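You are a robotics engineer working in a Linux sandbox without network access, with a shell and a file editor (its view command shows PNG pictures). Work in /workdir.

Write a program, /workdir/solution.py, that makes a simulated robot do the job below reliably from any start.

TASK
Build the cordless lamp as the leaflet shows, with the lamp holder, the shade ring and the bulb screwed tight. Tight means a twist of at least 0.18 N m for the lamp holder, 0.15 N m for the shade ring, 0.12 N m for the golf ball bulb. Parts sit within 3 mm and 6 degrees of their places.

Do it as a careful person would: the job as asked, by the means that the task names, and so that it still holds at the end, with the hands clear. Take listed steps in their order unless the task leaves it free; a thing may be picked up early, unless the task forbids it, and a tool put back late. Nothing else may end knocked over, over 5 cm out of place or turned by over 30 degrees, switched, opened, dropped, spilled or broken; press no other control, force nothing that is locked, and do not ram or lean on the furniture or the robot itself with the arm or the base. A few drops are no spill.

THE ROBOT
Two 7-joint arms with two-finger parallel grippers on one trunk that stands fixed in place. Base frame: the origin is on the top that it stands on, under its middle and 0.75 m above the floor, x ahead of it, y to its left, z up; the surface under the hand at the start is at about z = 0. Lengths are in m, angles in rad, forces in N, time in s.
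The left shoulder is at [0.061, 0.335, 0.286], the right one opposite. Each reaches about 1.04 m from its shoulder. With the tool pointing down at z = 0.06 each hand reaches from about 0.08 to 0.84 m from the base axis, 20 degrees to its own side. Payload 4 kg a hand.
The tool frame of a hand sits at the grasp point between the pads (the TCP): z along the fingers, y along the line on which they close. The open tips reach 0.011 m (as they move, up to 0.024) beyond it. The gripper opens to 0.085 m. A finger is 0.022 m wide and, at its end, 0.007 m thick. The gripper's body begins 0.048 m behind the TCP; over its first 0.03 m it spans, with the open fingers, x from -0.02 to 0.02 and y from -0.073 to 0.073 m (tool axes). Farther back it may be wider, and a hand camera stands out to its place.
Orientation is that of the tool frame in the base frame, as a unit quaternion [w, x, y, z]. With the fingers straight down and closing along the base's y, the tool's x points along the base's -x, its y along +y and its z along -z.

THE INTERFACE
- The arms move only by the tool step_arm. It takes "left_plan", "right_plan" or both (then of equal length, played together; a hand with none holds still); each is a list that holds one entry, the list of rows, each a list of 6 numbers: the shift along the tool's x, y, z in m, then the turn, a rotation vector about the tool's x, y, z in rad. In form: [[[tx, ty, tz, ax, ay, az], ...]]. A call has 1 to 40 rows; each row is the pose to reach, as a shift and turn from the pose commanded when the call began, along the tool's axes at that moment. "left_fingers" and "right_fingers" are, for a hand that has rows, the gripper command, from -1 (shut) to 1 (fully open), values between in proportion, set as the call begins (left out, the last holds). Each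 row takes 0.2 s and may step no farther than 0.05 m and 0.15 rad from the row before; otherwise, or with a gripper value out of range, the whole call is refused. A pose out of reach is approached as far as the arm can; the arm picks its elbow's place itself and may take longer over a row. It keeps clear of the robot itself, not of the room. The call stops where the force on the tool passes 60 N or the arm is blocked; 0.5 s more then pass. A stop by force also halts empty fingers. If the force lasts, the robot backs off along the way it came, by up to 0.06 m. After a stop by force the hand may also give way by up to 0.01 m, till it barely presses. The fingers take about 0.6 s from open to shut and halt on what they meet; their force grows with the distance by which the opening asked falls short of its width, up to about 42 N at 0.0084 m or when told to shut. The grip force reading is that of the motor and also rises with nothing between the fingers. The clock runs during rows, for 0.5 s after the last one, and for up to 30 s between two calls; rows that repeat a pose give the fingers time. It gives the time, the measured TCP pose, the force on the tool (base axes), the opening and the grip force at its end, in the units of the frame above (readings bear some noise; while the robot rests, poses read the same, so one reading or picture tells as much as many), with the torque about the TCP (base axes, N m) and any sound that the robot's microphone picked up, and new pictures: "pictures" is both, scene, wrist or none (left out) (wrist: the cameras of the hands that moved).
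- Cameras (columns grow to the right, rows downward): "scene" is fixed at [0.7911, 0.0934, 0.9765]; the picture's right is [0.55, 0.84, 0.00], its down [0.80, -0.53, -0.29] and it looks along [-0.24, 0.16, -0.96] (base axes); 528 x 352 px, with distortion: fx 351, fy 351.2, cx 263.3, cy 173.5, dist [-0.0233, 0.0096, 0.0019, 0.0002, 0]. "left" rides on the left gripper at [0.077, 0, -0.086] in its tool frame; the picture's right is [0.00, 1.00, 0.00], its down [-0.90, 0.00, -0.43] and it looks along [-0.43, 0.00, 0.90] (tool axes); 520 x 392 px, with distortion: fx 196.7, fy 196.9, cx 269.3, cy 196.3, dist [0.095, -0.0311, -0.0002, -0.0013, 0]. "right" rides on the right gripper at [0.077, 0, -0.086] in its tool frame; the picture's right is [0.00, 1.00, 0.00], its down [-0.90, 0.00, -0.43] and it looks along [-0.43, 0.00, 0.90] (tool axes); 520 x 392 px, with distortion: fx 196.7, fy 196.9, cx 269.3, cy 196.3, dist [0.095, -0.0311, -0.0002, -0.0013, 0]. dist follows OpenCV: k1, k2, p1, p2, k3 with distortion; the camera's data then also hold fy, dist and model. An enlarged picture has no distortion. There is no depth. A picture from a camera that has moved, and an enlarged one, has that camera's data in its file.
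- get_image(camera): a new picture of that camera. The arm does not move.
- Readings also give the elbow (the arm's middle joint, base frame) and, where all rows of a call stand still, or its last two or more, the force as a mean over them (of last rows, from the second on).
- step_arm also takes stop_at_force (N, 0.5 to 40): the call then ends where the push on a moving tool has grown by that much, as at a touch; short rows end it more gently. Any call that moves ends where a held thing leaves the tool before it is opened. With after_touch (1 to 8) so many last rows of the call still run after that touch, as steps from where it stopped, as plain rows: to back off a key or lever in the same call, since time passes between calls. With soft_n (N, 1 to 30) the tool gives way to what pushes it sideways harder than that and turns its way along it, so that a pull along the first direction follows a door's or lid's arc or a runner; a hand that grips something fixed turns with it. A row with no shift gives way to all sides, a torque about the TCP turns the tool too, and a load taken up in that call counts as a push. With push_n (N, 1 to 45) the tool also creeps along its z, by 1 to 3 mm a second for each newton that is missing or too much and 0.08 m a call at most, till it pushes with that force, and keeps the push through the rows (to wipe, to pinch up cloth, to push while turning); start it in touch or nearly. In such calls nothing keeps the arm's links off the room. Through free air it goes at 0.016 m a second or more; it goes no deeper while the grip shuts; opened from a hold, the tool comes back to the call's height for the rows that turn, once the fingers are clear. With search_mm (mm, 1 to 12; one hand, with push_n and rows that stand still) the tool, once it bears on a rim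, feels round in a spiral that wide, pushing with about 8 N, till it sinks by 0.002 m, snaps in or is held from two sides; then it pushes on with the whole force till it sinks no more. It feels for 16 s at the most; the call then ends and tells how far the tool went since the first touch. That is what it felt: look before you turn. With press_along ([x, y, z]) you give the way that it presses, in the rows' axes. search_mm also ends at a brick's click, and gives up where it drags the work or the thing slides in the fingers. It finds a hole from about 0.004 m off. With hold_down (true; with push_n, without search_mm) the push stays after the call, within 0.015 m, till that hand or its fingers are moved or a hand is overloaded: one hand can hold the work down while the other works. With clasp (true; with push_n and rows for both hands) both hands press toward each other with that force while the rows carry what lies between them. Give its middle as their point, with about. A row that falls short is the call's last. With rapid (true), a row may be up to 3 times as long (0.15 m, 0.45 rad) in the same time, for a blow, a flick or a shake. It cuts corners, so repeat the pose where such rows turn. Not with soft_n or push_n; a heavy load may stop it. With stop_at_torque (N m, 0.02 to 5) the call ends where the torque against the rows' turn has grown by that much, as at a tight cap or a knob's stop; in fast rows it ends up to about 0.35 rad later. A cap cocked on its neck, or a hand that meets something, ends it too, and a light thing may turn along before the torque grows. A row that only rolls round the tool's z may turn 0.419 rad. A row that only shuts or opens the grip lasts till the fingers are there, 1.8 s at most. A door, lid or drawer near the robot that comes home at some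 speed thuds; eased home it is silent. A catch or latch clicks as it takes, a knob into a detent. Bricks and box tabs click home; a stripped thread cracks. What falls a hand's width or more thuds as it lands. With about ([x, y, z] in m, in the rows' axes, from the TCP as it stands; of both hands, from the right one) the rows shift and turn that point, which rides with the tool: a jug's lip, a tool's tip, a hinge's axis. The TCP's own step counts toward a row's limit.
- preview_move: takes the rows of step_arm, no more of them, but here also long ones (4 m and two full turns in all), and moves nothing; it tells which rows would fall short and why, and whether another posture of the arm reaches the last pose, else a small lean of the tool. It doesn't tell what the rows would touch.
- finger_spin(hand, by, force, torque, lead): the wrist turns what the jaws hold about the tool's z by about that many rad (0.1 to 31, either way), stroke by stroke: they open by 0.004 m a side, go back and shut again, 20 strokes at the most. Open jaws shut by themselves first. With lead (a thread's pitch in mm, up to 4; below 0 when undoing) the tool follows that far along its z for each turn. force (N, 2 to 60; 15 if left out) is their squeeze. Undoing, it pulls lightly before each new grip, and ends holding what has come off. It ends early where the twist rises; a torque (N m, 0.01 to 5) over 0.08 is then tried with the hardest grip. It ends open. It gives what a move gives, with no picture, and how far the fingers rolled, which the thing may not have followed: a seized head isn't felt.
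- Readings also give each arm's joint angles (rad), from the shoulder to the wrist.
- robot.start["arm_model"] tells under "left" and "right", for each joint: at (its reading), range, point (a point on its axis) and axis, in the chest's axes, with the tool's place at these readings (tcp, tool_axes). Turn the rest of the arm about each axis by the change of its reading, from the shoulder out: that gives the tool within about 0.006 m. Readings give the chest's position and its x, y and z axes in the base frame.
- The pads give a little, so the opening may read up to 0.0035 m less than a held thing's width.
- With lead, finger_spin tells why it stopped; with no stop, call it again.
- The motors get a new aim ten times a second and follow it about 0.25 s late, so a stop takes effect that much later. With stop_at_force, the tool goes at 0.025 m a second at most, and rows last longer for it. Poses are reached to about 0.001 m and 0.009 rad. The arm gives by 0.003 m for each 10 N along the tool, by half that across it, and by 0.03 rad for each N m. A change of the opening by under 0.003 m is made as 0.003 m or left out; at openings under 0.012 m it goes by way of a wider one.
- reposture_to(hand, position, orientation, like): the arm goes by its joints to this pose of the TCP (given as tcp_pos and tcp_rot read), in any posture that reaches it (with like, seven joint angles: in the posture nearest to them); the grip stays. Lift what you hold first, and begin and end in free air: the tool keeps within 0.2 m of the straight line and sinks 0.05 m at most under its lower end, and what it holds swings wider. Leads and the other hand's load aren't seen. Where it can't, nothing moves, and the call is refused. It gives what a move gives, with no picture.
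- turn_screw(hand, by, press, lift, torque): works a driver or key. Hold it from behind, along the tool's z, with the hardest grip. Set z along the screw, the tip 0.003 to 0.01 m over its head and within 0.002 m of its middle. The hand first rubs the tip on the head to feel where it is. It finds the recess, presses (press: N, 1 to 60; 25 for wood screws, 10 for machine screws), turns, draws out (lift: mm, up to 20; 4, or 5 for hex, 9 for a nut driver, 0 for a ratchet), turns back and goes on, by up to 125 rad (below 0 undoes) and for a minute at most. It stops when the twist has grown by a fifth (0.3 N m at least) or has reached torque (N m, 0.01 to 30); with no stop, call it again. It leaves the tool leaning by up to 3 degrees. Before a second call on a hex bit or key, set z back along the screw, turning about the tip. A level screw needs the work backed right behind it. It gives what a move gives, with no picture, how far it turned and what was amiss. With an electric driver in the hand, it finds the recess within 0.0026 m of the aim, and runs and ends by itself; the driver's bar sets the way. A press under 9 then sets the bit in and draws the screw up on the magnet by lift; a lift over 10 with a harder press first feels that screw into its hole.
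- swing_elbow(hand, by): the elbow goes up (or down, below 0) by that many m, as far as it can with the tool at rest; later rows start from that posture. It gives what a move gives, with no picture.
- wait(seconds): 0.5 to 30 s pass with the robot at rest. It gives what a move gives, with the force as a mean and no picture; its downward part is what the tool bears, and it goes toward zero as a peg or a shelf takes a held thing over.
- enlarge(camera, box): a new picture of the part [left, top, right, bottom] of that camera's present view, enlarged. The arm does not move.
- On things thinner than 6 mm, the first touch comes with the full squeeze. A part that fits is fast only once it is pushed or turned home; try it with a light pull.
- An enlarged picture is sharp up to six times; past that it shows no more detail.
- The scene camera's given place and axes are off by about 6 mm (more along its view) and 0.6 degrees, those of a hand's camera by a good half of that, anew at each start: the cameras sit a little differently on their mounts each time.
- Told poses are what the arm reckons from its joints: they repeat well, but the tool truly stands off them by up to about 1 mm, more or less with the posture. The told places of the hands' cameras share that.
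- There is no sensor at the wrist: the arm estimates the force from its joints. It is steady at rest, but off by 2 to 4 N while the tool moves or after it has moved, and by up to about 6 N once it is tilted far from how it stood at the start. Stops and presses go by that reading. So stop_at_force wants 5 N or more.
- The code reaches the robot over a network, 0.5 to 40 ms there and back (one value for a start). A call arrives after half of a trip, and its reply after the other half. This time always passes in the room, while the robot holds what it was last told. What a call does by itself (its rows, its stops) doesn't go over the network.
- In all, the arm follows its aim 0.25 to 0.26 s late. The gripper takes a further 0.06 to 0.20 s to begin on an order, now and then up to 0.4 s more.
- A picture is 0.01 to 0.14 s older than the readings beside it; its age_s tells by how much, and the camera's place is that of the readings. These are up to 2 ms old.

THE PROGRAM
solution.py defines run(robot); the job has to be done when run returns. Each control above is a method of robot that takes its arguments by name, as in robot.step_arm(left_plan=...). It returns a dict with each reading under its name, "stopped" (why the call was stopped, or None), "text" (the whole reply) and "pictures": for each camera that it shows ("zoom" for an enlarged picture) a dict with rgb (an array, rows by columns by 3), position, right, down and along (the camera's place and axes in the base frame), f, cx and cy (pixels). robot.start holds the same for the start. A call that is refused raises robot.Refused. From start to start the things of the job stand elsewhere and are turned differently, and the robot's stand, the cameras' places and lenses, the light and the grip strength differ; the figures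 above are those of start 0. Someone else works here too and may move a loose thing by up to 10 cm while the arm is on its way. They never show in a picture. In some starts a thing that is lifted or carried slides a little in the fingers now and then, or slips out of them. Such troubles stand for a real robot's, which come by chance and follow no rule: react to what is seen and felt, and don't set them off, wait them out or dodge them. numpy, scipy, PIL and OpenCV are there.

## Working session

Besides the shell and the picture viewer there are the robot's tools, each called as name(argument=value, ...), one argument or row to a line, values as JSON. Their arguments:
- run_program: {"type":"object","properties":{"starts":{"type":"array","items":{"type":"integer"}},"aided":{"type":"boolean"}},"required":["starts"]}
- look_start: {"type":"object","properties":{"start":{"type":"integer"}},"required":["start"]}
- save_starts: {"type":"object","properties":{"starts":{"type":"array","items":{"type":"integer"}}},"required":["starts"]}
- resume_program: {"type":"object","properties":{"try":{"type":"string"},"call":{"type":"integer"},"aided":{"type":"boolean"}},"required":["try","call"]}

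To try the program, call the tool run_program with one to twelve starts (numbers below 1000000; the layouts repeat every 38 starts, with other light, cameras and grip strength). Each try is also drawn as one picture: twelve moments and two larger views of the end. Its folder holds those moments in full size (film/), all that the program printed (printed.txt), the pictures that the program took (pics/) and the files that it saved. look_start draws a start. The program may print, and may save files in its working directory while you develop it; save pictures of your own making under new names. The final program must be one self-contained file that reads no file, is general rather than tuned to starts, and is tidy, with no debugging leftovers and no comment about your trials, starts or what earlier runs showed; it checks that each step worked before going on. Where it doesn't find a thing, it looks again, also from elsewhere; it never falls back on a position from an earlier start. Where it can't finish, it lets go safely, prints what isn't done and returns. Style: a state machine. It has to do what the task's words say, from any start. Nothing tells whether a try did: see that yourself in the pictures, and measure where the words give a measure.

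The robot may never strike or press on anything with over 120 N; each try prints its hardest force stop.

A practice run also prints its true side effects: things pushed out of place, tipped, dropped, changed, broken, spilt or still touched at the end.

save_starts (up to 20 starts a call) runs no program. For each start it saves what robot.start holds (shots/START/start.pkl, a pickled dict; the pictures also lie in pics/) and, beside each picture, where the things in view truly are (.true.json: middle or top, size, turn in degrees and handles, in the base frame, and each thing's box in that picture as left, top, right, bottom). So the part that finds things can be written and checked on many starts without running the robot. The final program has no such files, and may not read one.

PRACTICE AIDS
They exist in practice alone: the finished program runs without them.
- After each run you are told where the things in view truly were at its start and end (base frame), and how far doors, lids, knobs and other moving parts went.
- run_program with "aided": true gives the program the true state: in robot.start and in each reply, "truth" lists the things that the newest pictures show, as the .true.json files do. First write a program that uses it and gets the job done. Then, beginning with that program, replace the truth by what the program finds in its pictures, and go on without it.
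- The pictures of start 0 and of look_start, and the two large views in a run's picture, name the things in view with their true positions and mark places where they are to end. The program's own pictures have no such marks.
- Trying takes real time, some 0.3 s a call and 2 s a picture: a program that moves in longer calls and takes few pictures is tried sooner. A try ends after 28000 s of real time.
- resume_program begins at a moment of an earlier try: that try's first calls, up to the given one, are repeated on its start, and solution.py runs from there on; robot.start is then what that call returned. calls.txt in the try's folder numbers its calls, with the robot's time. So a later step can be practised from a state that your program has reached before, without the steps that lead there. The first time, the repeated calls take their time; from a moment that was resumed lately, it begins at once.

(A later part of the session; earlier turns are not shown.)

```bash
cd /workdir && cat src/p2.py
```

```text
# ------------------------------------------------------------------- parts

def circle(radius, height, count=48):
    """Points of a circle round a part's axis; radius and height in mm."""
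    angles = np.arange(count) * 2 * math.pi / count
    return np.stack([radius * np.cos(angles), radius * np.sin(angles), np.full(count, height)], 1) / 1000


@dataclass(frozen=True)
class Piece:
    """A convex solid of revolution, in mm.

    profile: (radius, height) pairs; outline: how far its silhouette can be trusted;
    creases: (radius, height, outward and upward part of the face's normal, trust).
    """
    profile: tuple
    outline: float
    creases: tuple = ()

    @cached_property
    def cloud(self):
        return np.vstack([circle(r, h) for r, h in self.profile])


@dataclass(frozen=True, eq=False)
class Kind:
    """A kind of part. Lengths in m; heights count from its lower end."""
    name: str
    pieces: tuple
    width: float = 0.0     # where the pads take it
    waist: float = 0.0     # the best height for the pads' middle
    ledge: float = 0.0     # the pads have to reach down to here
    tones: tuple = ()      # ranges of its dim and its middling brightness, relative to the table's
    two_way: bool = False  # fits either way up

    @cached_property
    def height(self):
        return max(h for piece in self.pieces for _, h in piece.profile) / 1000

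    @cached_property
    def radius(self):
        return max(r for piece in self.pieces for r, _ in piece.profile) / 1000

    @cached_property
    def cloud(self):
        return np.vstack([piece.cloud[::3] for piece in self.pieces])


def both_ends(height, *creases):
    """Creases (radius, depth under the end face, trust) at the upper and the lower end."""
    return tuple((r, height * (1 + way) / 2 - way * sunk, 0, way, trust)
                 for way in (1, -1) for r, sunk, trust in creases)


def ball(name, diameter, height):
    radius, half = diameter / 2, height / 2
    steps = np.linspace(-1, 1, 21) * math.asin(half / radius)
    profile = tuple((radius * math.cos(a), half + radius * math.sin(a)) for a in steps)
    return Kind(name, (Piece(profile, 1.0, both_ends(height, (5.75, 0.5, 1.0))),),
                diameter / 1000, half / 1000, half / 1000 - 0.004, ((0.8, 1.2), (1.05, 1.32)), True)


def tube(name, diameter, height):
    radius = diameter / 2
    profile = ((radius - 0.7, 0), (radius, 0.7), (radius, height - 0.7), (radius - 0.7, height))
    ends = both_ends(height, (radius - 0.7, 0, 0.5), (radius, 0.7, 0.7), (6.7, 0, 0.7), (5.75, 1, 1.0))
    return Kind(name, (Piece(profile, 0.25, ends),),
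                diameter / 1000, height / 2000, height / 1000 - 0.006, ((0.0, 0.85), (0.3, 2.0)), True)


COLLAR = Kind("foot collar", (Piece(((20, 0), (20, 9), (12, 18)), 0.25, (
    (20, 9, 0.75, 0.66, 0.7), (12, 18, 0, 1, 1.0), (20, 0, 0, -1, 1.0),
    *both_ends(18, (6.7, 0, 0.7), (5.75, 1, 1.0)))),), 0.040, 0.005, 0.005, ((0.2, 0.75), (0.5, 1.5)))
LARGE_BALL = ball("large ball", 56, 52)
MEDIUM_BALL = ball("medium ball", 48, 43)
SMALL_BALL = ball("small ball", 40, 34)
BALLS = (LARGE_BALL, MEDIUM_BALL, SMALL_BALL)
SPACER = tube("spacer", 24, 12)
SLEEVE = tube("neck sleeve", 19, 24)
HOLDER = Kind("lamp holder", (
    Piece(((11, 0), (11, 14)), 0.7, ((11, 0, 0, -1, 0.5), (5.4, 0, 0, -1, 1.0))),
    Piece(((15.5, 14), (17.7, 19), (17.7, 36)), 1.0),
    Piece(((13.2, 36), (13.2, 56), (12.5, 58)), 0.3, ((12.5, 58, 0, 1, 1.0), (7.4, 57.4, 0, 1, 1.0)))),
    0.035, 0.028, 0.029, ((0.3, 1.1), (1.1, 2.0)))
HOLDER_TOP = Kind("holder's top", (
    Piece(((13.2, 0), (13.2, 2), (12.5, 4)), 0.3, ((12.5, 4, 0, 1, 1.0), (7.4, 3.4, 0, 1, 1.0))),))
RING = Kind("shade ring", (Piece(((19.5, 0), (20.2, 1), (20.2, 14), (19.5, 15)), 1.0, both_ends(
    15, (19.5, 0, 0.7), (14.4, 0, 0.5), (13.3, 1.2, 1.0))),),
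    0.040, 0.013, 0.009, ((0.0, 0.45), (0.15, 0.8)), True)
BULB = Kind("bulb", (
    Piece(((5.5, 0), (6.6, 1.5), (6.6, 14)), 0.7),
    Piece(((10.5, 14), (17.5, 25), (17.5, 36), (14.7, 44), (8, 49), (2, 50)), 1.0)),
    0.035, 0.031, 0.028, ((0.95, 2.0), (1.36, 2.0)))
SHADE = Kind("shade", (Piece(((80, 0), (80, 90)), 0.1, (
    (80, 90, 0, 1, 0.5), (77.7, 90, 0, 1, 0.5), (23.5, 35, 0, 1, 1.0), (14.1, 35, 0, 1, 1.0))),),
    0.002, 0.070, 0.068)
BASE = Kind("lamp base", (Piece(((50, 0), (50, 11)), 0.0), Piece(((59, 11), (58.7, 16), (52, 20)), 1.0)))
HUB = 0.0235       # radius of the shade's hub
PEG_HEIGHT = 0.024
ROD = Kind("rod", (Piece(((5, 0), (5, 208)), 1.0),))
TOUCH_DOT = Kind("touch dot", (Piece(((8, 0), (8, 6)), 1.0),))
ROD_TIP = Kind("rod tip", (Piece(((5, 0), (5, 9), (3.9, 10)), 0.7, ((3.9, 10, 0, 1, 1.0),)),))


@dataclass
class Thing:
    """A part and where it is: the origin is on its axis at its lower end, z is its axis."""
    kind: Kind
    pose: Pose
    score: float = 0.0

    @property
    def axis(self):
        return self.pose.R[:, 2]

    @property
    def middle(self):
        return self.at(self.kind.height / 2)

    def at(self, height):
        return self.pose.p + self.axis * height

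    def cloud(self):
        return self.pose.to_base(self.kind.cloud)


def posed(kind, middle, axis=UP):
    """A thing with its middle and its axis given; the y of its frame is level."""
    axes = turn(UP * bearing(axis)) @ turn([0.0, angle_between(UP, axis), 0.0])
    return Thing(kind, Pose(middle - axes[:, 2] * kind.height / 2, axes))


# ------------------------------------------------------------------ seeing

def camera_frame(picture):
    axes = np.column_stack([picture["right"], picture["down"], picture["along"]])
    return Pose(np.array(picture["position"]), Rotation.from_matrix(axes).as_matrix())


class View:
    """A picture with its camera."""

    def __init__(self, picture, frame):
        self.rgb, self.frame = picture["rgb"], frame
        self.focal = np.array([picture["f"], picture.get("fy", picture["f"])])
        self.centre = np.array([picture["cx"], picture["cy"]])
        self.dist = np.array(picture.get("dist", np.zeros(5)), float)
        self.size = np.array(self.rgb.shape[1::-1])
        image = cv2.GaussianBlur(self.rgb.astype(np.float32), (0, 0), 0.9)
        self.light = image.mean(2)
        red, green, blue = np.moveaxis(np.log(image + 4), 2, 0)
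        red, blue = red - green, blue - green
        self.wood = (red > 0.13) & (red - blue > 0.31) & (self.light > 45)
        self.green = (red < -0.11) & (red > -0.42) & (blue < -0.045) & (self.light > 25)
        self.grey = ~self.green & (red - blue < 0.17) & (red > -0.2)
        self.blurred = {}
        toned = np.sqrt(image + 4)
        self.gx, self.gy = (cv2.Sobel(toned, -1, dx, 1 - dx, scale=0.125) for dx in (1, 0))
        xx, yy, xy = ((a * b).sum(2) for a, b in ((self.gx, self.gx), (self.gy, self.gy), (self.gx, self.gy)))
        self.grain = max(float(np.sqrt(np.percentile(xx + yy, 30))), 0.02)
        self.flow = np.dstack([xx - yy, 2 * xy]) / (xx + yy + (4 * self.grain) ** 2)[..., None]

    def project(self, points):
        local = self.frame.to_local(points)
        flat = np.clip(local[..., :2] / np.maximum(local[..., 2:], 1e-3), -2.0, 2.0)
        if self.dist.any():
            k1, k2, p1, p2, k3 = self.dist
            x, y = flat[..., 0], flat[..., 1]
            rr = np.minimum(x * x + y * y, 3.0)
            gain = 1 + rr * (k1 + rr * (k2 + rr * k3))
            flat = np.stack([x * gain + 2 * p1 * x * y + p2 * (rr + 2 * x * x),
                             y * gain + p1 * (rr + 2 * y * y) + 2 * p2 * x * y], -1)
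        return flat * self.focal + self.centre

    def rays(self, pixels):
        flat = (np.reshape(pixels, (-1, 1, 2)) - self.centre) / self.focal
        flat = cv2.undistortPoints(flat, np.eye(3), self.dist).reshape(-1, 2)
        return unit(np.column_stack([flat, np.ones(len(flat))])) @ self.frame.R.T

    def on_level(self, pixels, height):
        """Where the rays of these pixels meet a level plane."""
        rays = self.rays(pixels)
        return self.frame.p + rays * ((height - self.frame.p[2]) / np.minimum(rays[:, 2:], -1e-3))

    def soft_flow(self, blur):
        """Edge directions, blurred by about so many pixels."""
        blur = round(blur * 2) / 2
        if blur not in self.blurred:
            self.blurred[blur] = cv2.GaussianBlur(self.flow, (0, 0), blur)
        return self.blurred[blur]

    def holds(self, pixels, border=2):
        return ((pixels > border) & (pixels < self.size - 1 - border)).all(-1)

    def pixel_size(self, point):
        return self.frame.to_local(point)[2] / self.focal[0]

    def silhouette(self, thing, grow=0):
        mask = np.zeros(self.rgb.shape[:2], np.uint8)
        for piece in thing.kind.pieces:
            pixels = self.project(thing.pose.to_base(piece.cloud))
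            cv2.fillConvexPoly(mask, cv2.convexHull(pixels.round().astype(np.int32)), 1)
        return widen(mask, grow)


def depth(mask):
    """Distance of each pixel from the outside of a mask."""
    return cv2.distanceTransform(mask.astype(np.uint8), cv2.DIST_L2, cv2.DIST_MASK_PRECISE)


def widen(mask, by):
    """Grows a mask by so many pixels, or shrinks it."""
    return depth(mask == 0) <= by if by >= 0 else depth(mask) > -by


def sample(image, pixels):
    pixels = pixels.astype(np.float32)
    return cv2.remap(image, pixels[..., 0], pixels[..., 1], cv2.INTER_LINEAR)


def edges_of(thing, view, spacing=3.0):
    """Points on the visible edges of a thing, their normals in the picture, and their trust."""
    eye = thing.pose.to_local(view.frame.p)
    pieces = sorted(thing.kind.pieces, key=lambda piece: abs(np.mean(piece.profile, 0)[1] / 1000 - eye[2]))
    found, covers = [], []
    for piece in pieces:
        pixels = view.project(thing.pose.to_base(piece.cloud))
        hull = cv2.convexHull(pixels.astype(np.float32), returnPoints=False)[:, 0]
        loops = [(piece.cloud[hull], None, piece.outline)]
        loops += [(circle(r, h), (out, up), trust) for r, h, out, up, trust in piece.creases]
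        for loop, face, trust in loops:
            loop = np.vstack([loop, loop[:1]])
            path = view.project(thing.pose.to_base(loop))
            run = np.r_[0, np.cumsum(np.linalg.norm(np.diff(path, axis=0), axis=1))]
            count = int(np.clip(run[-1] / spacing, 8, 90))
            stops = (np.arange(count) + 0.5) * run[-1] / count
            points = np.column_stack([np.interp(stops, run, c) for c in loop.T])
            at = view.project(thing.pose.to_base(points))
            along = np.column_stack([np.interp(stops + 1, run, c, period=run[-1])
                                     - np.interp(stops - 1, run, c, period=run[-1]) for c in path.T])
            seen = np.ones(count, bool)
            if face:
                normal = unit(points * [1, 1, 0]) * face[0] + UP * face[1]
                seen &= (normal * unit(eye - points)).sum(1) > 0.15
            for cover in covers:
                side, to = np.roll(cover, -1, 0) - cover, at[:, None] - cover
                inward = unit(side)[:, 0] * to[..., 1] - unit(side)[:, 1] * to[..., 0]
                seen &= inward.min(1) < -1.0
            found.append(np.column_stack([thing.pose.to_base(points), unit(along[:, ::-1] * [1, -1]),
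                                          np.full(count, trust)])[seen])
        covers.append(pixels[hull])
    found = np.vstack(found)
    return found[:, :3], found[:, 3:5], found[:, 5]


def agreement(flow, pixels, normals, trust):
    """How well the picture's edges run along the given ones: about 1 at best, 0 by chance."""
    doubled = np.column_stack([normals[:, 0] ** 2 - normals[:, 1] ** 2, 2 * normals[:, 0] * normals[:, 1]])
    met = sample(flow, pixels.reshape(-1, len(normals), 2))
    return (met * doubled).sum(2) @ trust / trust.sum()


def slide(thing, view, reach):
    """Slides a thing across the view, up to reach, to where its edges agree best with the picture."""
    points, normals, trust = edges_of(thing, view, 4.0)
    extent = reach / view.pixel_size(thing.middle)
    step = max(1.0, extent / 20)
    grid = np.arange(-extent, extent + step, step)
    shifts = np.stack(np.meshgrid(grid, grid), -1).reshape(-1, 2)
    scores = agreement(view.soft_flow(0.7 * step), view.project(points) + shifts[:, None], normals, trust)
    middle = view.project(thing.middle)
    start, end = view.rays([middle, middle + shifts[scores.argmax()]])
    if start[2] < -0.6:
        start, end = start / -start[2], end / -end[2]
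    distance = np.linalg.norm(thing.middle - view.frame.p) / np.linalg.norm(start)
    return Thing(thing.kind, thing.pose.shifted((end - start) * distance), float(scores.max()))


def fit(thing, view, rise=0.0005, lean=0.003, reach=0.002):
    """Pulls a thing's edges onto the picture's. rise and lean: how far its height and axis may give."""
    kind, prior = thing.kind, thing
    size = view.pixel_size(thing.middle)
    give = np.array([1.0, 1.0, rise, lean, lean, lean])
    for share in (1.0, 1.0, 0.7, 0.5, 0.35, 0.25, 0.25):
        points, normals, trust = edges_of(thing, view)
        pixels = view.project(points)
        window = max(2.0, share * reach / size)
        offsets = np.linspace(-window, window, 2 * math.ceil(window * 2) + 1)
        line = pixels[:, None] + normals[:, None] * offsets[:, None]
        slope = np.linalg.norm(sample(view.gx, line) * normals[:, :1, None]
                               + sample(view.gy, line) * normals[:, 1:, None], axis=2)
        peaks = (slope > np.roll(slope, 1, 1)) & (slope >= np.roll(slope, -1, 1))
        peaks[:, [0, -1]] = False
        merit = peaks * slope * np.exp(-(offsets / window) ** 2)
        best = merit.argmax(1)
        strength = (slope * peaks)[np.arange(len(best)), best]
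        miss = offsets[best]
        weight = trust * view.holds(pixels) * strength ** 2 / (strength ** 2 + (4 * view.grain) ** 2)
        moves = np.hstack([np.tile(np.eye(3), (len(points), 1, 1)),
                           np.cross(np.eye(3), (points - thing.middle)[:, None])])
        J = ((view.project(points[:, None] + 1e-5 * moves) - pixels[:, None]) * normals[:, None]).sum(2) / 1e-5
        drift = np.r_[thing.middle - prior.middle, np.cross(prior.axis, thing.axis)]
        noise = max(1.5, 0.0006 / size)
        change = np.zeros(6)
        for _ in range(4):
            w = weight / (1 + ((miss - J @ change) / (0.4 * window)) ** 2) / noise ** 2
            change = np.linalg.solve((J.T * w) @ J + np.diag(give ** -2), (J.T * w) @ miss - drift / give ** 2)
        thing = posed(kind, thing.middle + change[:3], turn(change[3:]) @ thing.axis)
    points, normals, trust = edges_of(thing, view)
    thing.score = float(agreement(view.flow, view.project(points), normals, trust)[0])
    return thing


def around(count, lean):
    """Directions that lean so far from the vertical, all round."""
    return [turn(UP * 2 * math.pi * i / count) @ [math.sin(lean), 0.0, math.cos(lean)] for i in range(count)]


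def resting(kind, spot, axis):
    """A thing with its middle over spot and its lowest point at spot's height."""
    thing = posed(kind, spot, axis)
    return Thing(kind, thing.pose.shifted(UP * (spot[2] - thing.cloud()[:, 2].min())))


def stances(kind, toppled):
    """The axes with which a part may be met."""
    if not toppled or kind in (SHADE, BASE):
        return [UP]
    if kind.two_way:
        return [UP] + around(24, math.pi / 2)[:12] + around(8, 0.4) + around(12, 0.8)
    return [UP, -UP] + around(24, math.pi / 2)


def bulb_stances(view, pixel):
    """The axes that a bulb with its globe at this pixel may have: if it lies, its grey cap shows."""
    axes = np.array(around(40, math.pi / 2))
    caps = view.project(view.on_level(pixel, BULB.radius + 0.003) - 0.026 * axes)
    return [UP, *axes[sample(view.grey.astype(np.float32), caps[None])[0] > 0.3]]


def best_fit(guesses, view, reach, rise, lean, lead=0.04):
    """Fits the first guess and the likeliest others, which have to beat its score by lead."""
    first, *others = (slide(guess, view, reach) for guess in guesses)
    best = fit(first, view, rise, lean)
    bar = best.score + lead
    for guess in sorted(others, key=lambda thing: -thing.score)[:3]:
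        guess = fit(guess, view, rise, max(lean, 0.2))
        if guess.score > bar:
            best, bar = guess, guess.score
    return best


def ground_of(view, size):
    """Pixels of table and tray; small islands of wood, such as pegs, are left out."""
    return view.green | union(blobs(view.wood, (0.03 / size) ** 2), view.wood.shape)


def plausible(thing, view, ground):
    """From 0 to 1: the thing stands free on table or tray, and has the tones of its kind."""
    kind, size = thing.kind, view.pixel_size(thing.middle)
    if kind is SHADE:
        return 1.0
    inside = view.silhouette(thing)
    halo = widen(inside, 0.006 / size) & ~widen(inside, 0.002 / size)
    inside = widen(inside, -0.002 / size)
    if not inside.any() or not (halo & ground).any():
        return 0.0
    value = min(1.0, 0.35 + 0.8 * ground[halo].mean())
    light = view.light[inside]
    table = np.median((view.light / np.where(view.green, 0.67, 1.0))[ground])
    for tone, (low, high) in zip(np.percentile(light, [10, 50]), kind.tones):
        excess = max(min(low * table, 240) - tone, tone - high * table, 0) / table
        value *= math.exp(-(excess / 0.2) ** 2)
    return value * min(1.0, view.grey[inside].mean() / 0.35)


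def spots(other, size):
    """Middles and half widths of the blobs of a mask."""
    other = widen(widen(other, 0.003 / size), -0.003 / size)
    other = ~union(blobs(~other, (0.034 / size) ** 2), other.shape)
    deep = cv2.GaussianBlur(depth(np.pad(other, 1))[1:-1, 1:-1], (0, 0), 1.0) * size
    peaks = (deep == cv2.dilate(deep, np.ones((9, 9)))) & (deep > 0.0033) & (deep < 0.075)
    found = []
    for y, x in sorted(zip(*np.nonzero(peaks)), key=lambda at: -deep[at]):
        if all(np.hypot(x - u, y - v) * size > max(half, 0.012) for (u, v), half in found):
            found.append(((x, y), deep[y, x]))
    return found


def hull_of(mask):
    hull = np.zeros(mask.shape, np.uint8)
    if mask.any():
        cv2.fillConvexPoly(hull, cv2.convexHull(cv2.findNonZero(mask.astype(np.uint8))), 1)
    return hull > 0


def blobs(mask, least):
    """The connected pieces of a mask that have at least so many pixels, largest first."""
    count, labels, stats, _ = cv2.connectedComponentsWithStats(mask.astype(np.uint8), connectivity=4)
    areas = stats[:, cv2.CC_STAT_AREA]
    return [labels == i for i in sorted(range(1, count), key=lambda i: -areas[i]) if areas[i] >= least]


def trays_of(green, size):
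    """Fills in the trays from those of their pixels that show."""
    return union([hull_of(piece) for piece in blobs(widen(green, -0.002 / size), (0.06 / size) ** 2)], green.shape)


def union(masks, shape):
    return np.any([np.zeros(shape, bool), *masks], 0)


def covered(view, things, margin):
    """The pixels that these things take up."""
    return union([view.silhouette(thing, margin / view.pixel_size(thing.middle)) for thing in things],
                 view.light.shape)


def recognise(view, kinds, known=(), toppled=False):
    """The things of these kinds that a view from above shows beside the known ones, likeliest first."""
    size = view.pixel_size(view.on_level(view.size / 2, 0.02)[0])
    ground = ground_of(view, size)
    table = widen(hull_of(widen(ground, -0.012 / size)), 0.04 / size)
    found = []
    for pixel, half in spots(table & ~ground & ~covered(view, known, 0.004), size):
        for kind in kinds:
            expected = HUB if kind is SHADE else kind.radius
            if not 0.5 * min(expected, kind.height) < half < 1.35 * expected + 0.004:
                continue
            spot = level(view.on_level(pixel, 0.003 + min(kind.height / 2, 0.035))[0], 0.003)
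            axes, lead = (bulb_stances(view, pixel), -0.17) if kind is BULB else (stances(kind, toppled), 0.04)
            thing = best_fit([resting(kind, spot, axis) for axis in axes], view, 0.014, 0.002, 0.03, lead)
            if thing.score > 0.4 and view.holds(view.project(thing.middle), 0.01 / size):
                thing.score *= plausible(thing, view, ground)
                found.append(thing)
    return apart(sorted((thing for thing in found if thing.score > 0.45), key=lambda thing: -thing.score))


def clutter(view, known):
    """Pegs and whatever else stands on the trays beside the known things."""
    size = view.pixel_size(view.on_level(view.size / 2, 0.02)[0])
    hidden = covered(view, known, 0.002)
    trays = trays_of(view.green & ~hidden, size)
    return [posed(tube("peg", 2000 * half + 2, PEG_HEIGHT * 1000), view.on_level(pixel, PEG_HEIGHT / 2)[0])
            for pixel, half in spots(trays & ~view.green & ~hidden, size)]


def overlap(a, b):
    return span(a.middle, b.middle) < 0.75 * (a.kind.radius + b.kind.radius)


def apart(things):
    """Drops each thing that would stand inside an earlier one."""
    kept = []
    for thing in things:
        if not any(overlap(thing, other) for other in kept):
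            kept.append(thing)
    return kept


def darkest_dot(view, base):
    """Brightness against its surroundings, and offset, of the touch dot on the base's near half."""
    offsets = circle(39, 0, 180)
    offsets = offsets[offsets @ (view.frame.p - base.middle) > 0]
    places = (base.at(BASE.height) + offsets)[:, None]
    dot = sample(view.light, view.project(places + circle(4.5, 0, 12))).mean(1)
    beside = np.percentile(sample(view.light, view.project(places + circle(9, 0, 16))), 15, axis=1)
    best = (dot / (beside + 1)).argmin()
    return float(dot[best] / (beside[best] + 1)), offsets[best]


def spoked(shade, view):
    """The shade with the x of its frame along one of its three spokes."""
    cone = np.array([circle(radius, np.interp(radius, (23, 78), (34, 2)), 360) for radius in range(30, 70, 2)])
    pixels = view.project(shade.pose.to_base(cone))
    tone = np.sqrt(sample(view.light, pixels))
    ridge = np.maximum((tone - np.roll(tone, 4, 1)) * (tone - np.roll(tone, -4, 1)), 0) ** 0.5
    votes = np.median(ridge * view.holds(pixels), 0).reshape(3, 120).sum(0)
    votes = votes + np.roll(votes, 1) + np.roll(votes, -1)
    return Thing(SHADE, shade.pose @ spun(math.radians(votes.argmax())), shade.score)
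```

```bash
cd /workdir && cat src/p3.py
```

```text
def mount_error(sightings):
    """How a hand's camera really sits, from its rays to marks on the lamp's axis.

    sightings: (camera frame as told, the mark as found by it, its true height).
    Also gives the foot of the axis and the worst miss.
    """
    def misses(x):
        error = Pose(x[:3], turn(x[3:6]))
        sideways = []
        for told, mark, height in sightings:
            seen, expected = told.to_local(mark), (told @ error).to_local(level(x[6:], height))
            sideways.append(expected[:2] - seen[:2] * expected[2] / seen[2])
        return np.r_[np.ravel(sideways) / 0.0004, x[:3] / 0.003, x[3:6] / 0.005]

    best = least_squares(misses, np.r_[np.zeros(6), sightings[0][1][:2]], loss="soft_l1", x_scale=0.001)
    return Pose(best.x[:3], turn(best.x[3:6])), level(best.x[6:], 0.0), 0.0004 * abs(best.fun[:-6]).max()


# ------------------------------------------------------------ keeping clear

def tip_reach(width):
    """How far the finger tips stand beyond the TCP at this opening."""
    return -0.03315 + math.sqrt(0.05715 ** 2 - (width / 2 - 0.0062) ** 2)


def block(x, y, z, step, radius):
    """Spheres (x, y, z, radius) that fill a box; all given in mm."""
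    stops = [np.linspace(a, b, 1 + math.ceil((b - a) / step)) for a, b in (x, y, z)]
    return np.stack(np.meshgrid(*stops, radius), -1).reshape(-1, 4) / 1000


@lru_cache
def hand_shape(width):
    """Spheres that cover the hand, in the tool frame. Those of the finger ends have no radius."""
    half, tip = width * 500, tip_reach(width) * 1000
    finger = np.vstack([
        block((-11, 11), (half, half + 7), (tip - 38, tip), 7, 0),
        block((-11, 11), (half + 13.5, half + 13.5), (tip - 38, tip - 6.5), 7, 0),
        block((-13, 13), (half + 1, half + 31), (tip - 57, tip - 38), 10, 2),
        block((-18, 18), (42, max(64, half + 30)), (-93, tip - 57), 14, 4)])
    palm = block((-18, 18), (-38, 38), (-98, -50), 12, 4)
    motor = block((-53, -33), (-15, 15), (-126, -89), 13, 5)
    camera = block((-8, 8), (-10, 10), (-22, -4), 5, 5)
    camera[:, :3] = camera[:, :3] @ turn([0.0, -0.44, 0.0]).T + [0.076, 0.0, -0.0935]
    bracket = block((30, 70), (-10, 10), (-135, -120), 14, 7)
    module = block((36, 74), (-46, 46), (-167, -148), 16, 8)
    wrist = block((0, 0), (0, 0), (-310, -150), 27, 52)
    return np.vstack([finger, finger * [1, -1, 1, 1], palm, motor, camera, bracket, module, wrist,
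                      block((-24, 24), (-24, 24), (-120, -120), 24, 15)])


def load_shape(held):
    """Spheres that cover a held thing, in the tool frame."""
    points = np.vstack([held.kind.cloud * [share, share, 1] for share in (1.0, 0.66, 0.33)])
    return np.column_stack([held.pose.to_base(points), np.zeros(len(points))])


def columns(thing):
    """Upright tubes (x, y, inner radius, outer radius, top) that cover a thing."""
    if thing.kind is SHADE:
        return [(*thing.middle[:2], 0.0777, SHADE.radius, thing.cloud()[:, 2].max()),
                (*thing.middle[:2], -1.0, SHADE.radius, thing.at(0.0355)[2])]
    lean = math.hypot(*thing.axis[:2])
    rims = [(thing.at(h / 1000), r / 1000) for piece in thing.kind.pieces
            for r, h in piece.profile[::-1][::1 + len(piece.profile) // 8]]
    if lean < 0.02 and len(rims) <= 4:
        return [(*thing.middle[:2], -1.0, thing.kind.radius, max(at[2] for at, _ in rims))]
    return [(*at[:2], -1.0, radius, at[2] + radius * lean) for at, radius in rims]


class Terrain:
    """What lies below the hand: table, trays, and high ground wherever neither has been seen."""
    CELL = 0.0025
    CORNER = np.array([-0.25, -1.15])
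    SHAPE = (560, 920)
    WALLS = 0.3     # farther than this from the table, anything may stand
    HIGH = 0.275    # the leaflet and the seats round the table stay below this
    LOOSE = 0.1     # and so do loose parts below this
    FLOOR, RIM = 0.005, 0.015
    WOOD, TRAY, VAGUE = 1, 2, 3

    def __init__(self):
        self.labels = np.zeros(self.SHAPE, np.uint8)
        self.places = np.dstack([*(np.indices(self.SHAPE) * self.CELL + self.CORNER[:, None, None]),
                                 np.full(self.SHAPE, 0.01)])
        self.table, self.trays, self.scanned = np.zeros((3, *self.SHAPE), bool)
        self.pending = np.ones(self.SHAPE, bool)
        self.layers = [(self.HIGH, np.full(self.SHAPE, -1.0))]

    def cells(self, points):
        index = np.rint((points[..., :2] - self.CORNER) / self.CELL).astype(int)
        return tuple(np.moveaxis(np.clip(index, 0, np.array(self.SHAPE) - 1), -1, 0))

    def paint(self, view, things, sharp):
        """Enters what a view shows of table and trays. Only a sharp view overrules earlier ones."""
        shown = np.select([covered(view, things, 0.004), view.green, view.wood],
                          [0, self.TRAY if sharp else self.VAGUE, self.WOOD])
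        pixels = view.project(self.places)
        seen = view.holds(pixels) & (unit(view.frame.p - self.places)[..., 2] > 0.55)
        column, row = pixels[seen].round().astype(int).T
        new, old = shown[row, column], self.labels[seen]
        self.labels[seen] = np.where((old == 0) | (new > 0) & sharp, new, old)
        if sharp:
            inner = widen(seen, -0.03 / self.CELL)
            self.scanned |= inner
            self.pending &= ~inner
            for thing in things:
                self.labels[self.within(thing.middle, thing.kind.radius + 0.005) & (self.labels == 0)] = self.VAGUE
        self.rebuild()

    def within(self, spot, radius):
        return np.hypot(self.places[..., 0] - spot[0], self.places[..., 1] - spot[1]) < radius

    def next_pending(self, thorough):
        """The spot round which most still wants a look: of the trays' surroundings, or of all the table."""
        wanted = self.pending & self.table & (self.layers[0][1] > 0.01)
        if not thorough:
            wanted &= widen(widen(self.labels >= self.TRAY, -0.02 / self.CELL), 0.09 / self.CELL)
        weight = cv2.GaussianBlur(wanted[::4, ::4].astype(np.float32), (0, 0), 9)
        if weight.max() < (0.03 if thorough else 0.07):
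            return None
        spot = self.places[::4, ::4][np.unravel_index(weight.argmax(), weight.shape)]
        self.pending &= ~self.within(spot, 0.1)
        return spot

    def rebuild(self):
        def grown(mask, by):
            return widen(mask, by / self.CELL)

        def distance(mask):
            return np.clip((depth(~mask) - depth(mask)) * self.CELL, -1.0, 1.0)

        solid = grown(grown(grown(self.labels > 0, 0.008), -0.028), 0.02)
        pieces = blobs(solid, 1)
        if not pieces:
            return
        self.table = hull_of(pieces[0])
        self.trays = grown(trays_of((self.labels == self.TRAY) & self.table, self.CELL), 0.003)
        strange = grown(grown(~(self.trays | (self.labels > 0) & self.table), -0.035), 0.04)
        standing = strange & grown(self.table, -0.025)
        high = strange & (grown(standing, 0.1) | ~grown(self.table, 0.06))
        self.layers = [(self.HIGH, distance(high)), (self.LOOSE, distance(~self.scanned)),
                       (self.RIM, distance(self.trays & ~grown(self.trays, -0.008))),
                       (self.FLOOR, distance(self.trays)), (np.inf, distance(~grown(self.table, self.WALLS)))]

    def height(self, spot):
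        """Of the surface that a thing stands on there."""
        return self.FLOOR if self.trays[self.cells(spot)] else 0.0

    def gaps(self, spheres, tubes=()):
        """Room round each sphere, up to 0.04. Heights are known better than places, and count twice."""
        x, y, z, radius = spheres.reshape(-1, 4).T
        bottom = z - radius
        gap = np.minimum(2 * bottom, 0.04)
        cells = self.cells(spheres.reshape(-1, 4))
        for top, distance in self.layers:
            gap = np.minimum(gap, np.maximum(distance[cells] - radius, 2 * (bottom - top)))
        for u, v, inner, outer, top in tubes:
            near = np.flatnonzero((bottom < top + 0.02) & (abs(x - u) < outer + 0.1))
            off = np.hypot(x[near] - u, y[near] - v)
            aside = np.maximum(off - outer, inner - off) - radius[near]
            gap[near] = np.minimum(gap[near], np.maximum(aside, 2 * (bottom[near] - top)))
        return gap.reshape(spheres.shape[:-1])


@dataclass(frozen=True)
class Grip:
    """A way to hold a part: the tool's pose in the part's frame, the width between the pads, and a cost."""
    pose: Pose
    width: float
    cost: float = 0.0


def grips(kind, tilt):
    """The grips that take a part with the tool leaning so far from its axis, the firmest first."""
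    axes = tool_axes(0.0, tilt)
    along, across = abs(math.cos(tilt)) + 1e-6, abs(math.sin(tilt)) + 1e-6
    for inset, lift, cost in ((0.009, 0.0, 0.0), (0.009, 0.003, 0.4), (0.005, 0.0, 0.6), (0.002, 0.0, 2.5)):
        height = max(kind.waist, inset * along + 0.011 * across + 0.002) + lift
        if height - min(inset / along, 0.011 / across) <= kind.ledge:
            back = axes[:, 2] * (tip_reach(kind.width) - inset)
            for side in (0.0789, -0.0789) if kind is SHADE else (0.0,):
                yield Grip(Pose(np.array([0.0, side, height]) - back, axes), kind.width, cost)


def end_grips(kind):
    """The grips that take a lying part by its two ends."""
    for (inset, cost), roll in product(((0.009, 1.0), (0.005, 1.3)), (-math.pi / 2, math.pi / 2)):
        axes = tool_axes(0.0, math.pi / 2) @ turn(UP * roll)
        yield Grip(Pose(UP * kind.height / 2 - axes[:, 2] * (tip_reach(kind.height) - inset), axes), kind.height, cost)


@dataclass
class Grasp:
    """A tool pose at a part, the width held, the opening to come and go with, and how good it is."""
    pose: Pose = None
    width: float = 0.0
    opening: float = 0.0
    merit: float = -np.inf

    def __bool__(self):
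        return bool(self.merit > -np.inf)


class Planner:
    """Chooses grasps and ways for one arm that keep clear of the terrain and of the given tubes."""
    TILTS = np.radians([way * tilt for tilt in (0, 15, 30, 40, 50, 62, 75, 90, 105, 120, 135) for way in (1, -1)][1:])
    HOVER = 0.055

    def __init__(self, chain, terrain, tubes):
        self.chain, self.terrain, self.tubes = chain, terrain, tubes

    def hand_gaps(self, p, R, shape):
        centres = p[:, None] + shape[:, :3] @ R.transpose(0, 2, 1)
        return self.terrain.gaps(np.dstack([centres, np.tile(shape[:, 3], (len(p), 1))]), self.tubes)

    def forearm_gap(self, q):
        points = self.chain.forward(q)[2]
        shares = np.linspace(0.15, 1.0, 6)[:, None]
        centres = points[:, 5, None] + shares * (points[:, 3] - points[:, 5])[:, None]
        return self.terrain.gaps(np.dstack([centres, np.full(centres.shape[:2], 0.06)])).min(1)

    def rate(self, poses, widths, rise):
        """Merits of tool poses that are entered from so much above; -inf where that can't be done."""
        merit = np.full(len(poses), -np.inf)
        p, R = np.array([pose.p for pose in poses]), np.array([pose.R for pose in poses])
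        shape = np.vstack([hand_shape(width) for width in widths])
        gaps = self.hand_gaps(p, R, shape)
        free = np.flatnonzero(gaps.min(1) > 0.002)
        if len(free):
            low, low_margin = self.chain.solve([poses[i] for i in free])
            high, high_margin = self.chain.solve([poses[i].shifted(UP * rise) for i in free])
            margin = np.minimum(low_margin, high_margin)
            sound = (margin > 0.12) & (abs(high - low).max(1) < 0.5 + 3 * rise) & (self.forearm_gap(low) > 0.02)
            beside = gaps[free][:, shape[:, 3] > 0].min(1)
            merit[free] = np.where(sound, np.minimum(gaps[free].min(1) / 0.004, 1.0) + 0.7 * beside / 0.04
                                   + np.minimum(margin / 0.6, 1.0), -np.inf)
        return merit

    def best(self, pose, grip, spare, rise, ways=24):
        """The best tool pose with this grip, tried in so many ways round the axis of a part's pose."""
        poses = [pose @ spun(2 * math.pi * i / ways) @ grip.pose for i in range(ways)]
        poses = [pose for pose in poses if pose.R[2, 2] < -0.15]
        if not poses:
            return Grasp()
        merits = self.rate(poses, (grip.width + 0.006, grip.width + spare), rise)
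        return Grasp(poses[merits.argmax()], grip.width, grip.width + spare, merits.max() - grip.cost)

    def placement(self, seat, grip, rise):
        """The best way to bring a part to its seat. The shade's spokes keep to the seat's."""
        return self.best(seat.pose, grip, 0.008, rise, 3 if seat.kind is SHADE else 24)

    def grasp(self, thing, favourite, onward):
        """The best grasp. favourite: the best tilt of the tool; onward: a grip's merit for what follows."""
        kind, best, lying = thing.kind, Grasp(), abs(thing.axis[2]) < 0.7
        ends = [thing] + [posed(kind, thing.middle, -thing.axis)] * int(lying and kind.two_way)
        families = [(3 * abs(tilt - favourite), list(grips(kind, tilt))) for tilt in self.TILTS]
        if lying and kind.height < FULL_OPEN - 0.02:
            families.append((0.0, list(end_grips(kind))))
        for cost, family in sorted(families, key=lambda family: family[0]):
            extra = onward(family[0]) - min(cost, 3.0) if family else -np.inf
            for grip, (spare, tight), end in product(family, ((0.016, 0.0), (0.008, 0.5)), ends):
                if extra - grip.cost - tight + 2.7 > best.merit:
                    grasp = self.best(end.pose, grip, 0.028 if kind is SHADE else spare, self.HOVER)
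                    grasp.merit += extra - tight
                    best = max(best, grasp, key=lambda grasp: grasp.merit)
        return best

    def viewpoint(self, mount, point, distance, slants):
        """A tool pose whose camera looks at a point from so far, at the first slant that can be reached."""
        outward = bearing(point - self.chain.shoulder)
        poses = []
        for slant, aside in product(slants, (0.0, 0.8, -0.8, 1.6, -1.6)):
            axes = tool_axes(outward + aside, slant + 0.14)
            poses.append(Pose(point - tool_axes(outward + aside, slant)[:, 2] * distance - axes @ mount.p, axes))
        room = self.hand_gaps(np.array([pose.p for pose in poses]), np.array([pose.R for pose in poses]),
                              hand_shape(FULL_OPEN)).min(1)
        sound = np.flatnonzero((self.chain.solve(poses)[1] > 0.2) & (room > 0.03))
        return poses[sound[0]] if len(sound) else None

    def free_spots(self, kind, near):
        """Places on the table with room for a part and the fingers, the handiest first."""
        terrain = self.terrain
        spots = terrain.places[::16, ::16][widen(terrain.table, -0.06 / terrain.CELL)[::16, ::16]]
        spots = np.array([level(spot, terrain.height(spot)) for spot in spots])
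        radius = max(kind.radius, kind.height / 2) + 0.025
        room = terrain.gaps(np.column_stack([spots + UP * (radius + 0.003), np.full(len(spots), radius)]), self.tubes)
        return sorted(spots[room > 0.002], key=lambda spot: abs(span(spot, self.chain.shoulder) - 0.52)
                      + 0.3 * span(spot, near) + 0.1 * (spot[2] < terrain.FLOOR))

    def route(self, start, q, goal, shape):
        """Tool poses from start to goal: up, across by the joints, and down. None if there is no way."""
        rises = (0.0, 0.03, 0.07, 0.12, 0.18, 0.25, 0.33)
        tops = [start.shifted(UP * rise) for rise in rises]
        firsts, misses = self.chain.refine(np.tile(q, (len(rises), 1)), np.array([top.p for top in tops]),
                                           np.array([top.R for top in tops]), 12, 0.0)
        ends = [goal.shifted(UP * rise) for rise in rises]
        lasts, margins = self.chain.solve(ends)
        ups = self.stages(tops, (misses < 0.002) & (self.chain.margin(firsts) > -0.05), shape)
        downs = self.stages(ends, margins > 0.05, shape)
        for i, j, arch in sorted(product(ups, downs, (0.0, 0.25, 0.5)),
                                 key=lambda way: rises[way[0]] + rises[way[1]] + way[2]):
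            share = np.linspace(0, 1, 3 + int(abs(lasts[j] - firsts[i]).max() / 0.03 + 40 * arch))[:, None]
            path = firsts[i] + share * (lasts[j] - firsts[i])
            path += arch * np.sin(math.pi * share) * [0, -1, 0, 0, 0, 0.5, 0]
            p, R = self.chain.forward(path)[:2]
            if (self.chain.margin(path[1:]).min() > -0.05 and self.forearm_gap(path).min() > 0.02
                    and self.hand_gaps(p, R, shape).min() > 0.025):
                rows = np.maximum(np.linalg.norm(np.diff(p, axis=0), axis=1) / 0.032,
                                  np.linalg.norm(rotvec(R[1:] @ R[:-1].transpose(0, 2, 1)), axis=1) / 0.105)
                marks = np.flatnonzero(np.diff(np.floor(np.cumsum(rows)))) + 1
                return [tops[i]] * 2 + [Pose(p[k], R[k]) for k in marks] + [ends[j]] * 2 + [goal]
        return None

    def stages(self, poses, reachable, shape):
        """Those of a rising row of poses that can be reached and leave room to move sideways."""
        room = self.hand_gaps(np.array([pose.p for pose in poses]), np.array([pose.R for pose in poses]), shape)
        return np.flatnonzero(np.cumprod(reachable) * (room.min(1) > 0.025))
```

```bash
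cd /workdir && sed -n 1,300p src/p4.py
```

```text
# ----------------------------------------------------------------- the job

@dataclass(frozen=True)
class Step:
    """One picture of the leaflet. The heights are those of the part's lower end."""
    kind: Kind
    seat: float          # where it belongs
    meets: float = 0.228  # where it first meets the lamp
    thread: float = 0.0  # how far it is screwed down
    pitch: float = 0.0
    twist: float = 0.0   # N m to tighten it to, well over what the job asks
    tilt: float = math.radians(50)  # of the hand; leaning, it passes the rod

    @property
    def lands(self):
        return self.seat + self.thread


STEPS = (
    Step(COLLAR, 0.020), Step(LARGE_BALL, 0.038), Step(SPACER, 0.090), Step(MEDIUM_BALL, 0.102),
    Step(SPACER, 0.145), Step(SMALL_BALL, 0.157), Step(SLEEVE, 0.191),
    Step(HOLDER, 0.215, 0.228, 0.006, 0.0015, 0.36, 0.0),
    Step(SHADE, 0.217, 0.240, tilt=0.0),
    Step(RING, 0.2527, 0.273, 0.006, 0.002, 0.25, 0.0),
    Step(BULB, 0.257, 0.273, 0.007, 0.0028, 0.22, 0.0))
STROKE = 3.2  # rad that the wrist turns a part with one grip
NIP = 0.25    # and near its seat


class State(Enum):
    PARK = auto()
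    FIND_LAMP = auto()
    CALIBRATE = auto()
    SURVEY = auto()
    FIND = auto()
    GRASP = auto()
    SET_DOWN = auto()
    ALIGN = auto()
    LOWER = auto()
    SCREW = auto()
    CHECK = auto()
    RECOVER = auto()
    FINISH = auto()
    GIVE_UP = auto()
    END = auto()


class Job:
    """The state machine. Each state is the method of its name, and returns the next state."""
    MOST_VISITS = 9  # to one state during one step

    def __init__(self, robot):
        self.robot = robot
        self.arms = [Arm(robot, side) for side in ("left", "right")]
        self.terrain = Terrain()
        self.axis = None      # the foot of the lamp's axis
        self.dot = None       # the touch dot, from the axis
        self.done = 0         # steps that are finished
        self.loose = []       # things on the table
        self.target = None    # the part to take next
        self.held = None      # the part in the hand, in the tool frame
        self.width = 0.0      # by which it is held
        self.doubted = []     # places where a close look belied the first
        self.turned = 0.0     # rad that the part has been screwed on
        self.toppled = False  # whether parts may have fallen over
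        self.searching = False
        self.visits = Counter()

    def run(self):
        state = State.PARK
        while state is not State.END:
            self.visits[self.done, state] += 1
            if self.visits[self.done, state] > self.MOST_VISITS:
                state = State.GIVE_UP
            try:
                state = getattr(self, state.name.lower())()
            except self.robot.Refused as refusal:
                print("Refused:", refusal)
                state = State.END if state in (State.GIVE_UP, State.FINISH) else State.RECOVER

    # What is known

    @property
    def step(self):
        return STEPS[self.done]

    def on_lamp(self, kind, height):
        """A part on the lamp's axis. Its x points away from the touch dot, as a spoke does in the leaflet."""
        return Thing(kind, spun(0.0 if self.dot is None else bearing(-self.dot)).shifted(level(self.axis, height)))

    def lamp(self):
        """The lamp as far as it is built."""
        if self.axis is None:
            return []
        dot = [] if self.dot is None else [posed(TOUCH_DOT, level(self.axis + self.dot, 0.023))]
        return [self.on_lamp(BASE, 0.0), self.on_lamp(ROD, BASE.height), *dot,
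                *(self.on_lamp(step.kind, step.seat) for step in STEPS[:self.done])]

    def planner(self, *more, arm=None, but=None):
        """A planner that minds what is known and some more things, but one."""
        arm = arm or self.arm
        tubes = [(*each.chain.shoulder[:2], -1.0, 0.07, 0.36) for each in self.arms]
        if self.axis is not None:
            tubes += [(*each.pose.p[:2], -1.0, 0.12, 1.0) for each in self.arms if each is not arm]
        tubes += [tube for thing in [*self.lamp(), *self.loose, *more] if thing is not but for tube in columns(thing)]
        return Planner(arm.chain, self.terrain, tubes)

    def likeliest(self, things):
        """The thing among these that is most likely the next part."""
        def belief(thing):
            return thing.score * 0.9 ** sum(span(thing.middle, place) < 0.01 for place in self.doubted)

        return max((thing for thing in things if thing.kind is self.step.kind and belief(thing) > 0.55),
                   key=belief, default=None)

    def carried(self):
        """The held part in the base frame."""
        return Thing(self.held.kind, self.arm.pose @ self.held.pose)

    def present_grip(self):
        return Grip(self.held.pose.inverse, self.width)

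    def holding(self):
        return self.held is not None and self.fingers_halted()

    def fingers_halted(self):
        return max(self.width - 0.0042, 0.0003) < self.arm.width < self.width + 0.004

    def placement(self, planner, grip):
        step = self.step
        return planner.placement(self.on_lamp(step.kind, step.lands), grip, step.meets + 0.015 - step.lands)

    def plan_grasp(self, thing, to_fit=True):
        """A grasp with which the part can be fitted, or one that will do to move it."""
        planner = self.planner(thing) if abs(thing.axis[2]) > 0.7 else self.planner(but=thing)
        if to_fit:
            return planner.grasp(thing, self.step.tilt, lambda grip: self.placement(planner, grip).merit)
        return planner.grasp(thing, angle_between(thing.axis, UP), lambda grip: 0.0)

    # Moving

    def travel(self, goal, arm=None, beside=()):
        """Goes to a pose through free air. True if it got there."""
        arm = arm or self.arm
        if goal is None:
            return False
        shape = hand_shape(round(max(arm.width, 0.0), 3))
        if self.held is not None:
            shape = np.vstack([shape, load_shape(self.held)])
        for _ in range(2):
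            if arm.pose.near(goal):
                break
            way = self.planner(*beside, arm=arm).route(arm.pose, arm.q, goal, shape)
            if way is None:
                return False
            arm.aim = arm.pose
            if not arm.follow(way, settle=1) and arm.stopped:
                return False
            arm.straighten()
        return arm.pose.near(goal)

    def feel_to(self, goal, stride):
        """Goes to a pose, so far each row, unless it touches something. True if it got there."""
        return self.arm.follow([goal], stride, stop_at_force=7)

    def close_on(self, width):
        """Grips something so wide, the bulb more gently. True if it is there."""
        self.width = width
        self.arm.grip(max(width - (0.006 if self.step.kind is BULB else 0.01), 0.0), 4)
        return self.fingers_halted()

    def let_go(self):
        """Opens the fingers a little and draws the hand straight up."""
        self.arm.grip(self.width + (0.02 if self.step.kind is SHADE else 0.008), 3)
        self.held = None
        self.arm.follow([self.arm.aim.shifted(UP * 0.04)], 0.012)

    def rest(self, arm):
        """Folds an arm over its own foot."""
        heading = math.copysign(0.3, arm.chain.shoulder[1])
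        place = level(arm.chain.shoulder, 0.45) + 0.2 * turn(UP * heading)[:, 0]
        return self.travel(Pose(place, tool_axes(heading)), arm)

    # Looking

    def view_from_above(self, spot):
        slants = (0.0, 0.15, -0.15, 0.3, -0.3, 0.45, -0.45, 0.6)
        goal = self.planner().viewpoint(self.arm.mount, level(spot, 0.0), 0.48, slants)
        return self.travel(goal) and self.arm.grip(FULL_OPEN, 1)

    def scan(self, spot, half, aside=0.0):
        """Looks at the table round a spot, and notes what stands there now."""
        if not self.view_from_above(spot + aside):
            return
        view = self.arm.look(level(spot, 0.01), half)
        outside = [thing for thing in self.loose if not view.holds(view.project(thing.cloud()), -3).all()]
        known = self.lamp() + outside
        parts = recognise(view, list(dict.fromkeys(step.kind for step in STEPS[self.done:])), known, self.toppled)
        self.terrain.paint(view, known + parts, sharp=True)
        self.terrain.paint(self.arm.look(), known + parts, sharp=False)
        others = clutter(view, known + parts)
        half_hidden = [thing for thing in self.loose if thing.score and any(overlap(thing, other) for other in others)]
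        self.loose = apart([self.grounded(part, view) for part in parts] + outside + half_hidden + others)

    def grounded(self, thing, view):
        """Moves a thing along the line of sight till it rests on the table or the tray."""
        ray = thing.middle - view.frame.p
        drop = self.terrain.height(thing.middle) - thing.cloud()[:, 2].min()
        return Thing(thing.kind, thing.pose.shifted(ray * drop / ray[2]), thing.score)

    def measure(self, thing, reach, rise=0.0002, lean=0.002):
        """A close look at a thing that should be within reach of its expected place."""
        view = self.arm.look(thing.middle, max(thing.kind.radius, thing.kind.height / 2, 0.014) + reach + 0.008)
        return best_fit([thing], view, reach, rise, lean), view

    def centre_on(self, part):
        """Takes the lamp's axis from a look at a part on it. True if the part is there."""
        seen, _ = self.measure(part, 0.012)
        if seen.score > 0.45:
            self.axis = level(seen.middle, 0.0)
        return seen.score > 0.45

    def find_dot(self):
        """Looks down past the stem for the touch dot, first on the side where it was."""
        for angle in (0.0, 2.1, -2.1):
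            base = self.on_lamp(BASE, 0.0)
            if self.view_from_above((base.pose @ spun(angle)).to_base(np.array([-0.09, 0.0, 0.0]))):
                brightness, dot = darkest_dot(self.arm.look(base.middle, BASE.radius + 0.01), base)
                if brightness < 0.65:
                    self.dot = dot
                    return

    def lamp_top(self):
        """The part of the lamp that the next part is fitted over."""
        for step in STEPS[:self.done]:
            if step.kind is HOLDER:
                return self.on_lamp(HOLDER_TOP, step.seat + HOLDER.height - HOLDER_TOP.height)
        return self.on_lamp(ROD_TIP, BASE.height + ROD.height - ROD_TIP.height)

    def sight(self, heading, tilt):
        """Measures where the lamp's axis is, looking past the held part."""
        axes, ray = tool_axes(heading, tilt), tool_axes(heading, 0.6 * tilt)[:, 2]
        shape = np.vstack([hand_shape(self.width), load_shape(self.held)])
        lowest = ((shape[:, :3] - self.arm.mount.p) @ axes[2] - shape[:, 3]).min()
        height = max(thing.cloud()[:, 2].max() for thing in self.lamp()) + 0.02 - lowest
        for reach in (0.012, 0.05, 0.012):
            mark = self.lamp_top()
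            camera = mark.middle + ray * (height - mark.middle[2]) / ray[2]
            if not self.travel(Pose(camera - axes @ self.arm.mount.p, axes)):
                return False
            seen, _ = self.measure(mark, reach)
            if seen.score > 0.5:
                self.axis = level(seen.middle, 0.0)
                if reach < 0.02:
                    return True
        return False

    def inspect(self):
        """Measures how the part sits in the fingers. False if it isn't there."""
        if not self.holding():
            return False
        kind = self.held.kind
        view = self.arm.look(self.carried().middle, max(kind.radius, kind.height / 2) + 0.012)
        pads = Pose(UP * (tip_reach(self.width) - 0.009), np.eye(3))
        guesses = [Thing(kind, self.arm.pose @ pads @ Pose(np.zeros(3), turn([0.0, angle, 0.0]))
                         @ pads.inverse @ self.held.pose) for angle in (0.0, -0.15, 0.15, -0.35, 0.35)]
        seen = best_fit(guesses, view, 0.008, 0.0012, 0.03, 0.06)
        if kind is SHADE:
            seen = spoked(seen, view)
        if seen.score > 0.35:
            self.held = Thing(kind, self.arm.pose.inverse @ seen.pose, seen.score)
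        return True

    # The states

    def park(self):
        if not all(self.rest(arm) for arm in self.arms):
            return State.PARK
        return State.FIND_LAMP

    def find_lamp(self):
        """The lamp stands between the trays; the nearer arm does the work."""
        picture = self.robot.get_image(camera="scene")["pictures"]["scene"]
        scene = View(picture, camera_frame(picture))
        green = np.argwhere(widen(scene.green, -3))[:, ::-1]
        middle = scene.on_level(green if len(green) else scene.size / 2, 0.0).mean(0)
        for shift in [np.zeros(3)] + [0.3 * way for way in around(6, math.pi / 2)]:
            arm = min(self.arms, key=lambda arm: span(arm.chain.shoulder, middle + shift))
            if arm is not self.arm and not self.rest(self.arm):
                continue
            self.arm = arm
            if self.view_from_above(middle + shift):
                view = arm.look()
                for base in recognise(view, [BASE]):
                    base, close = self.measure(self.grounded(base, view), 0.02, rise=0.01)
                    if base.score > 0.6:
                        self.axis = level(self.grounded(base, close).middle, 0.0)
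```

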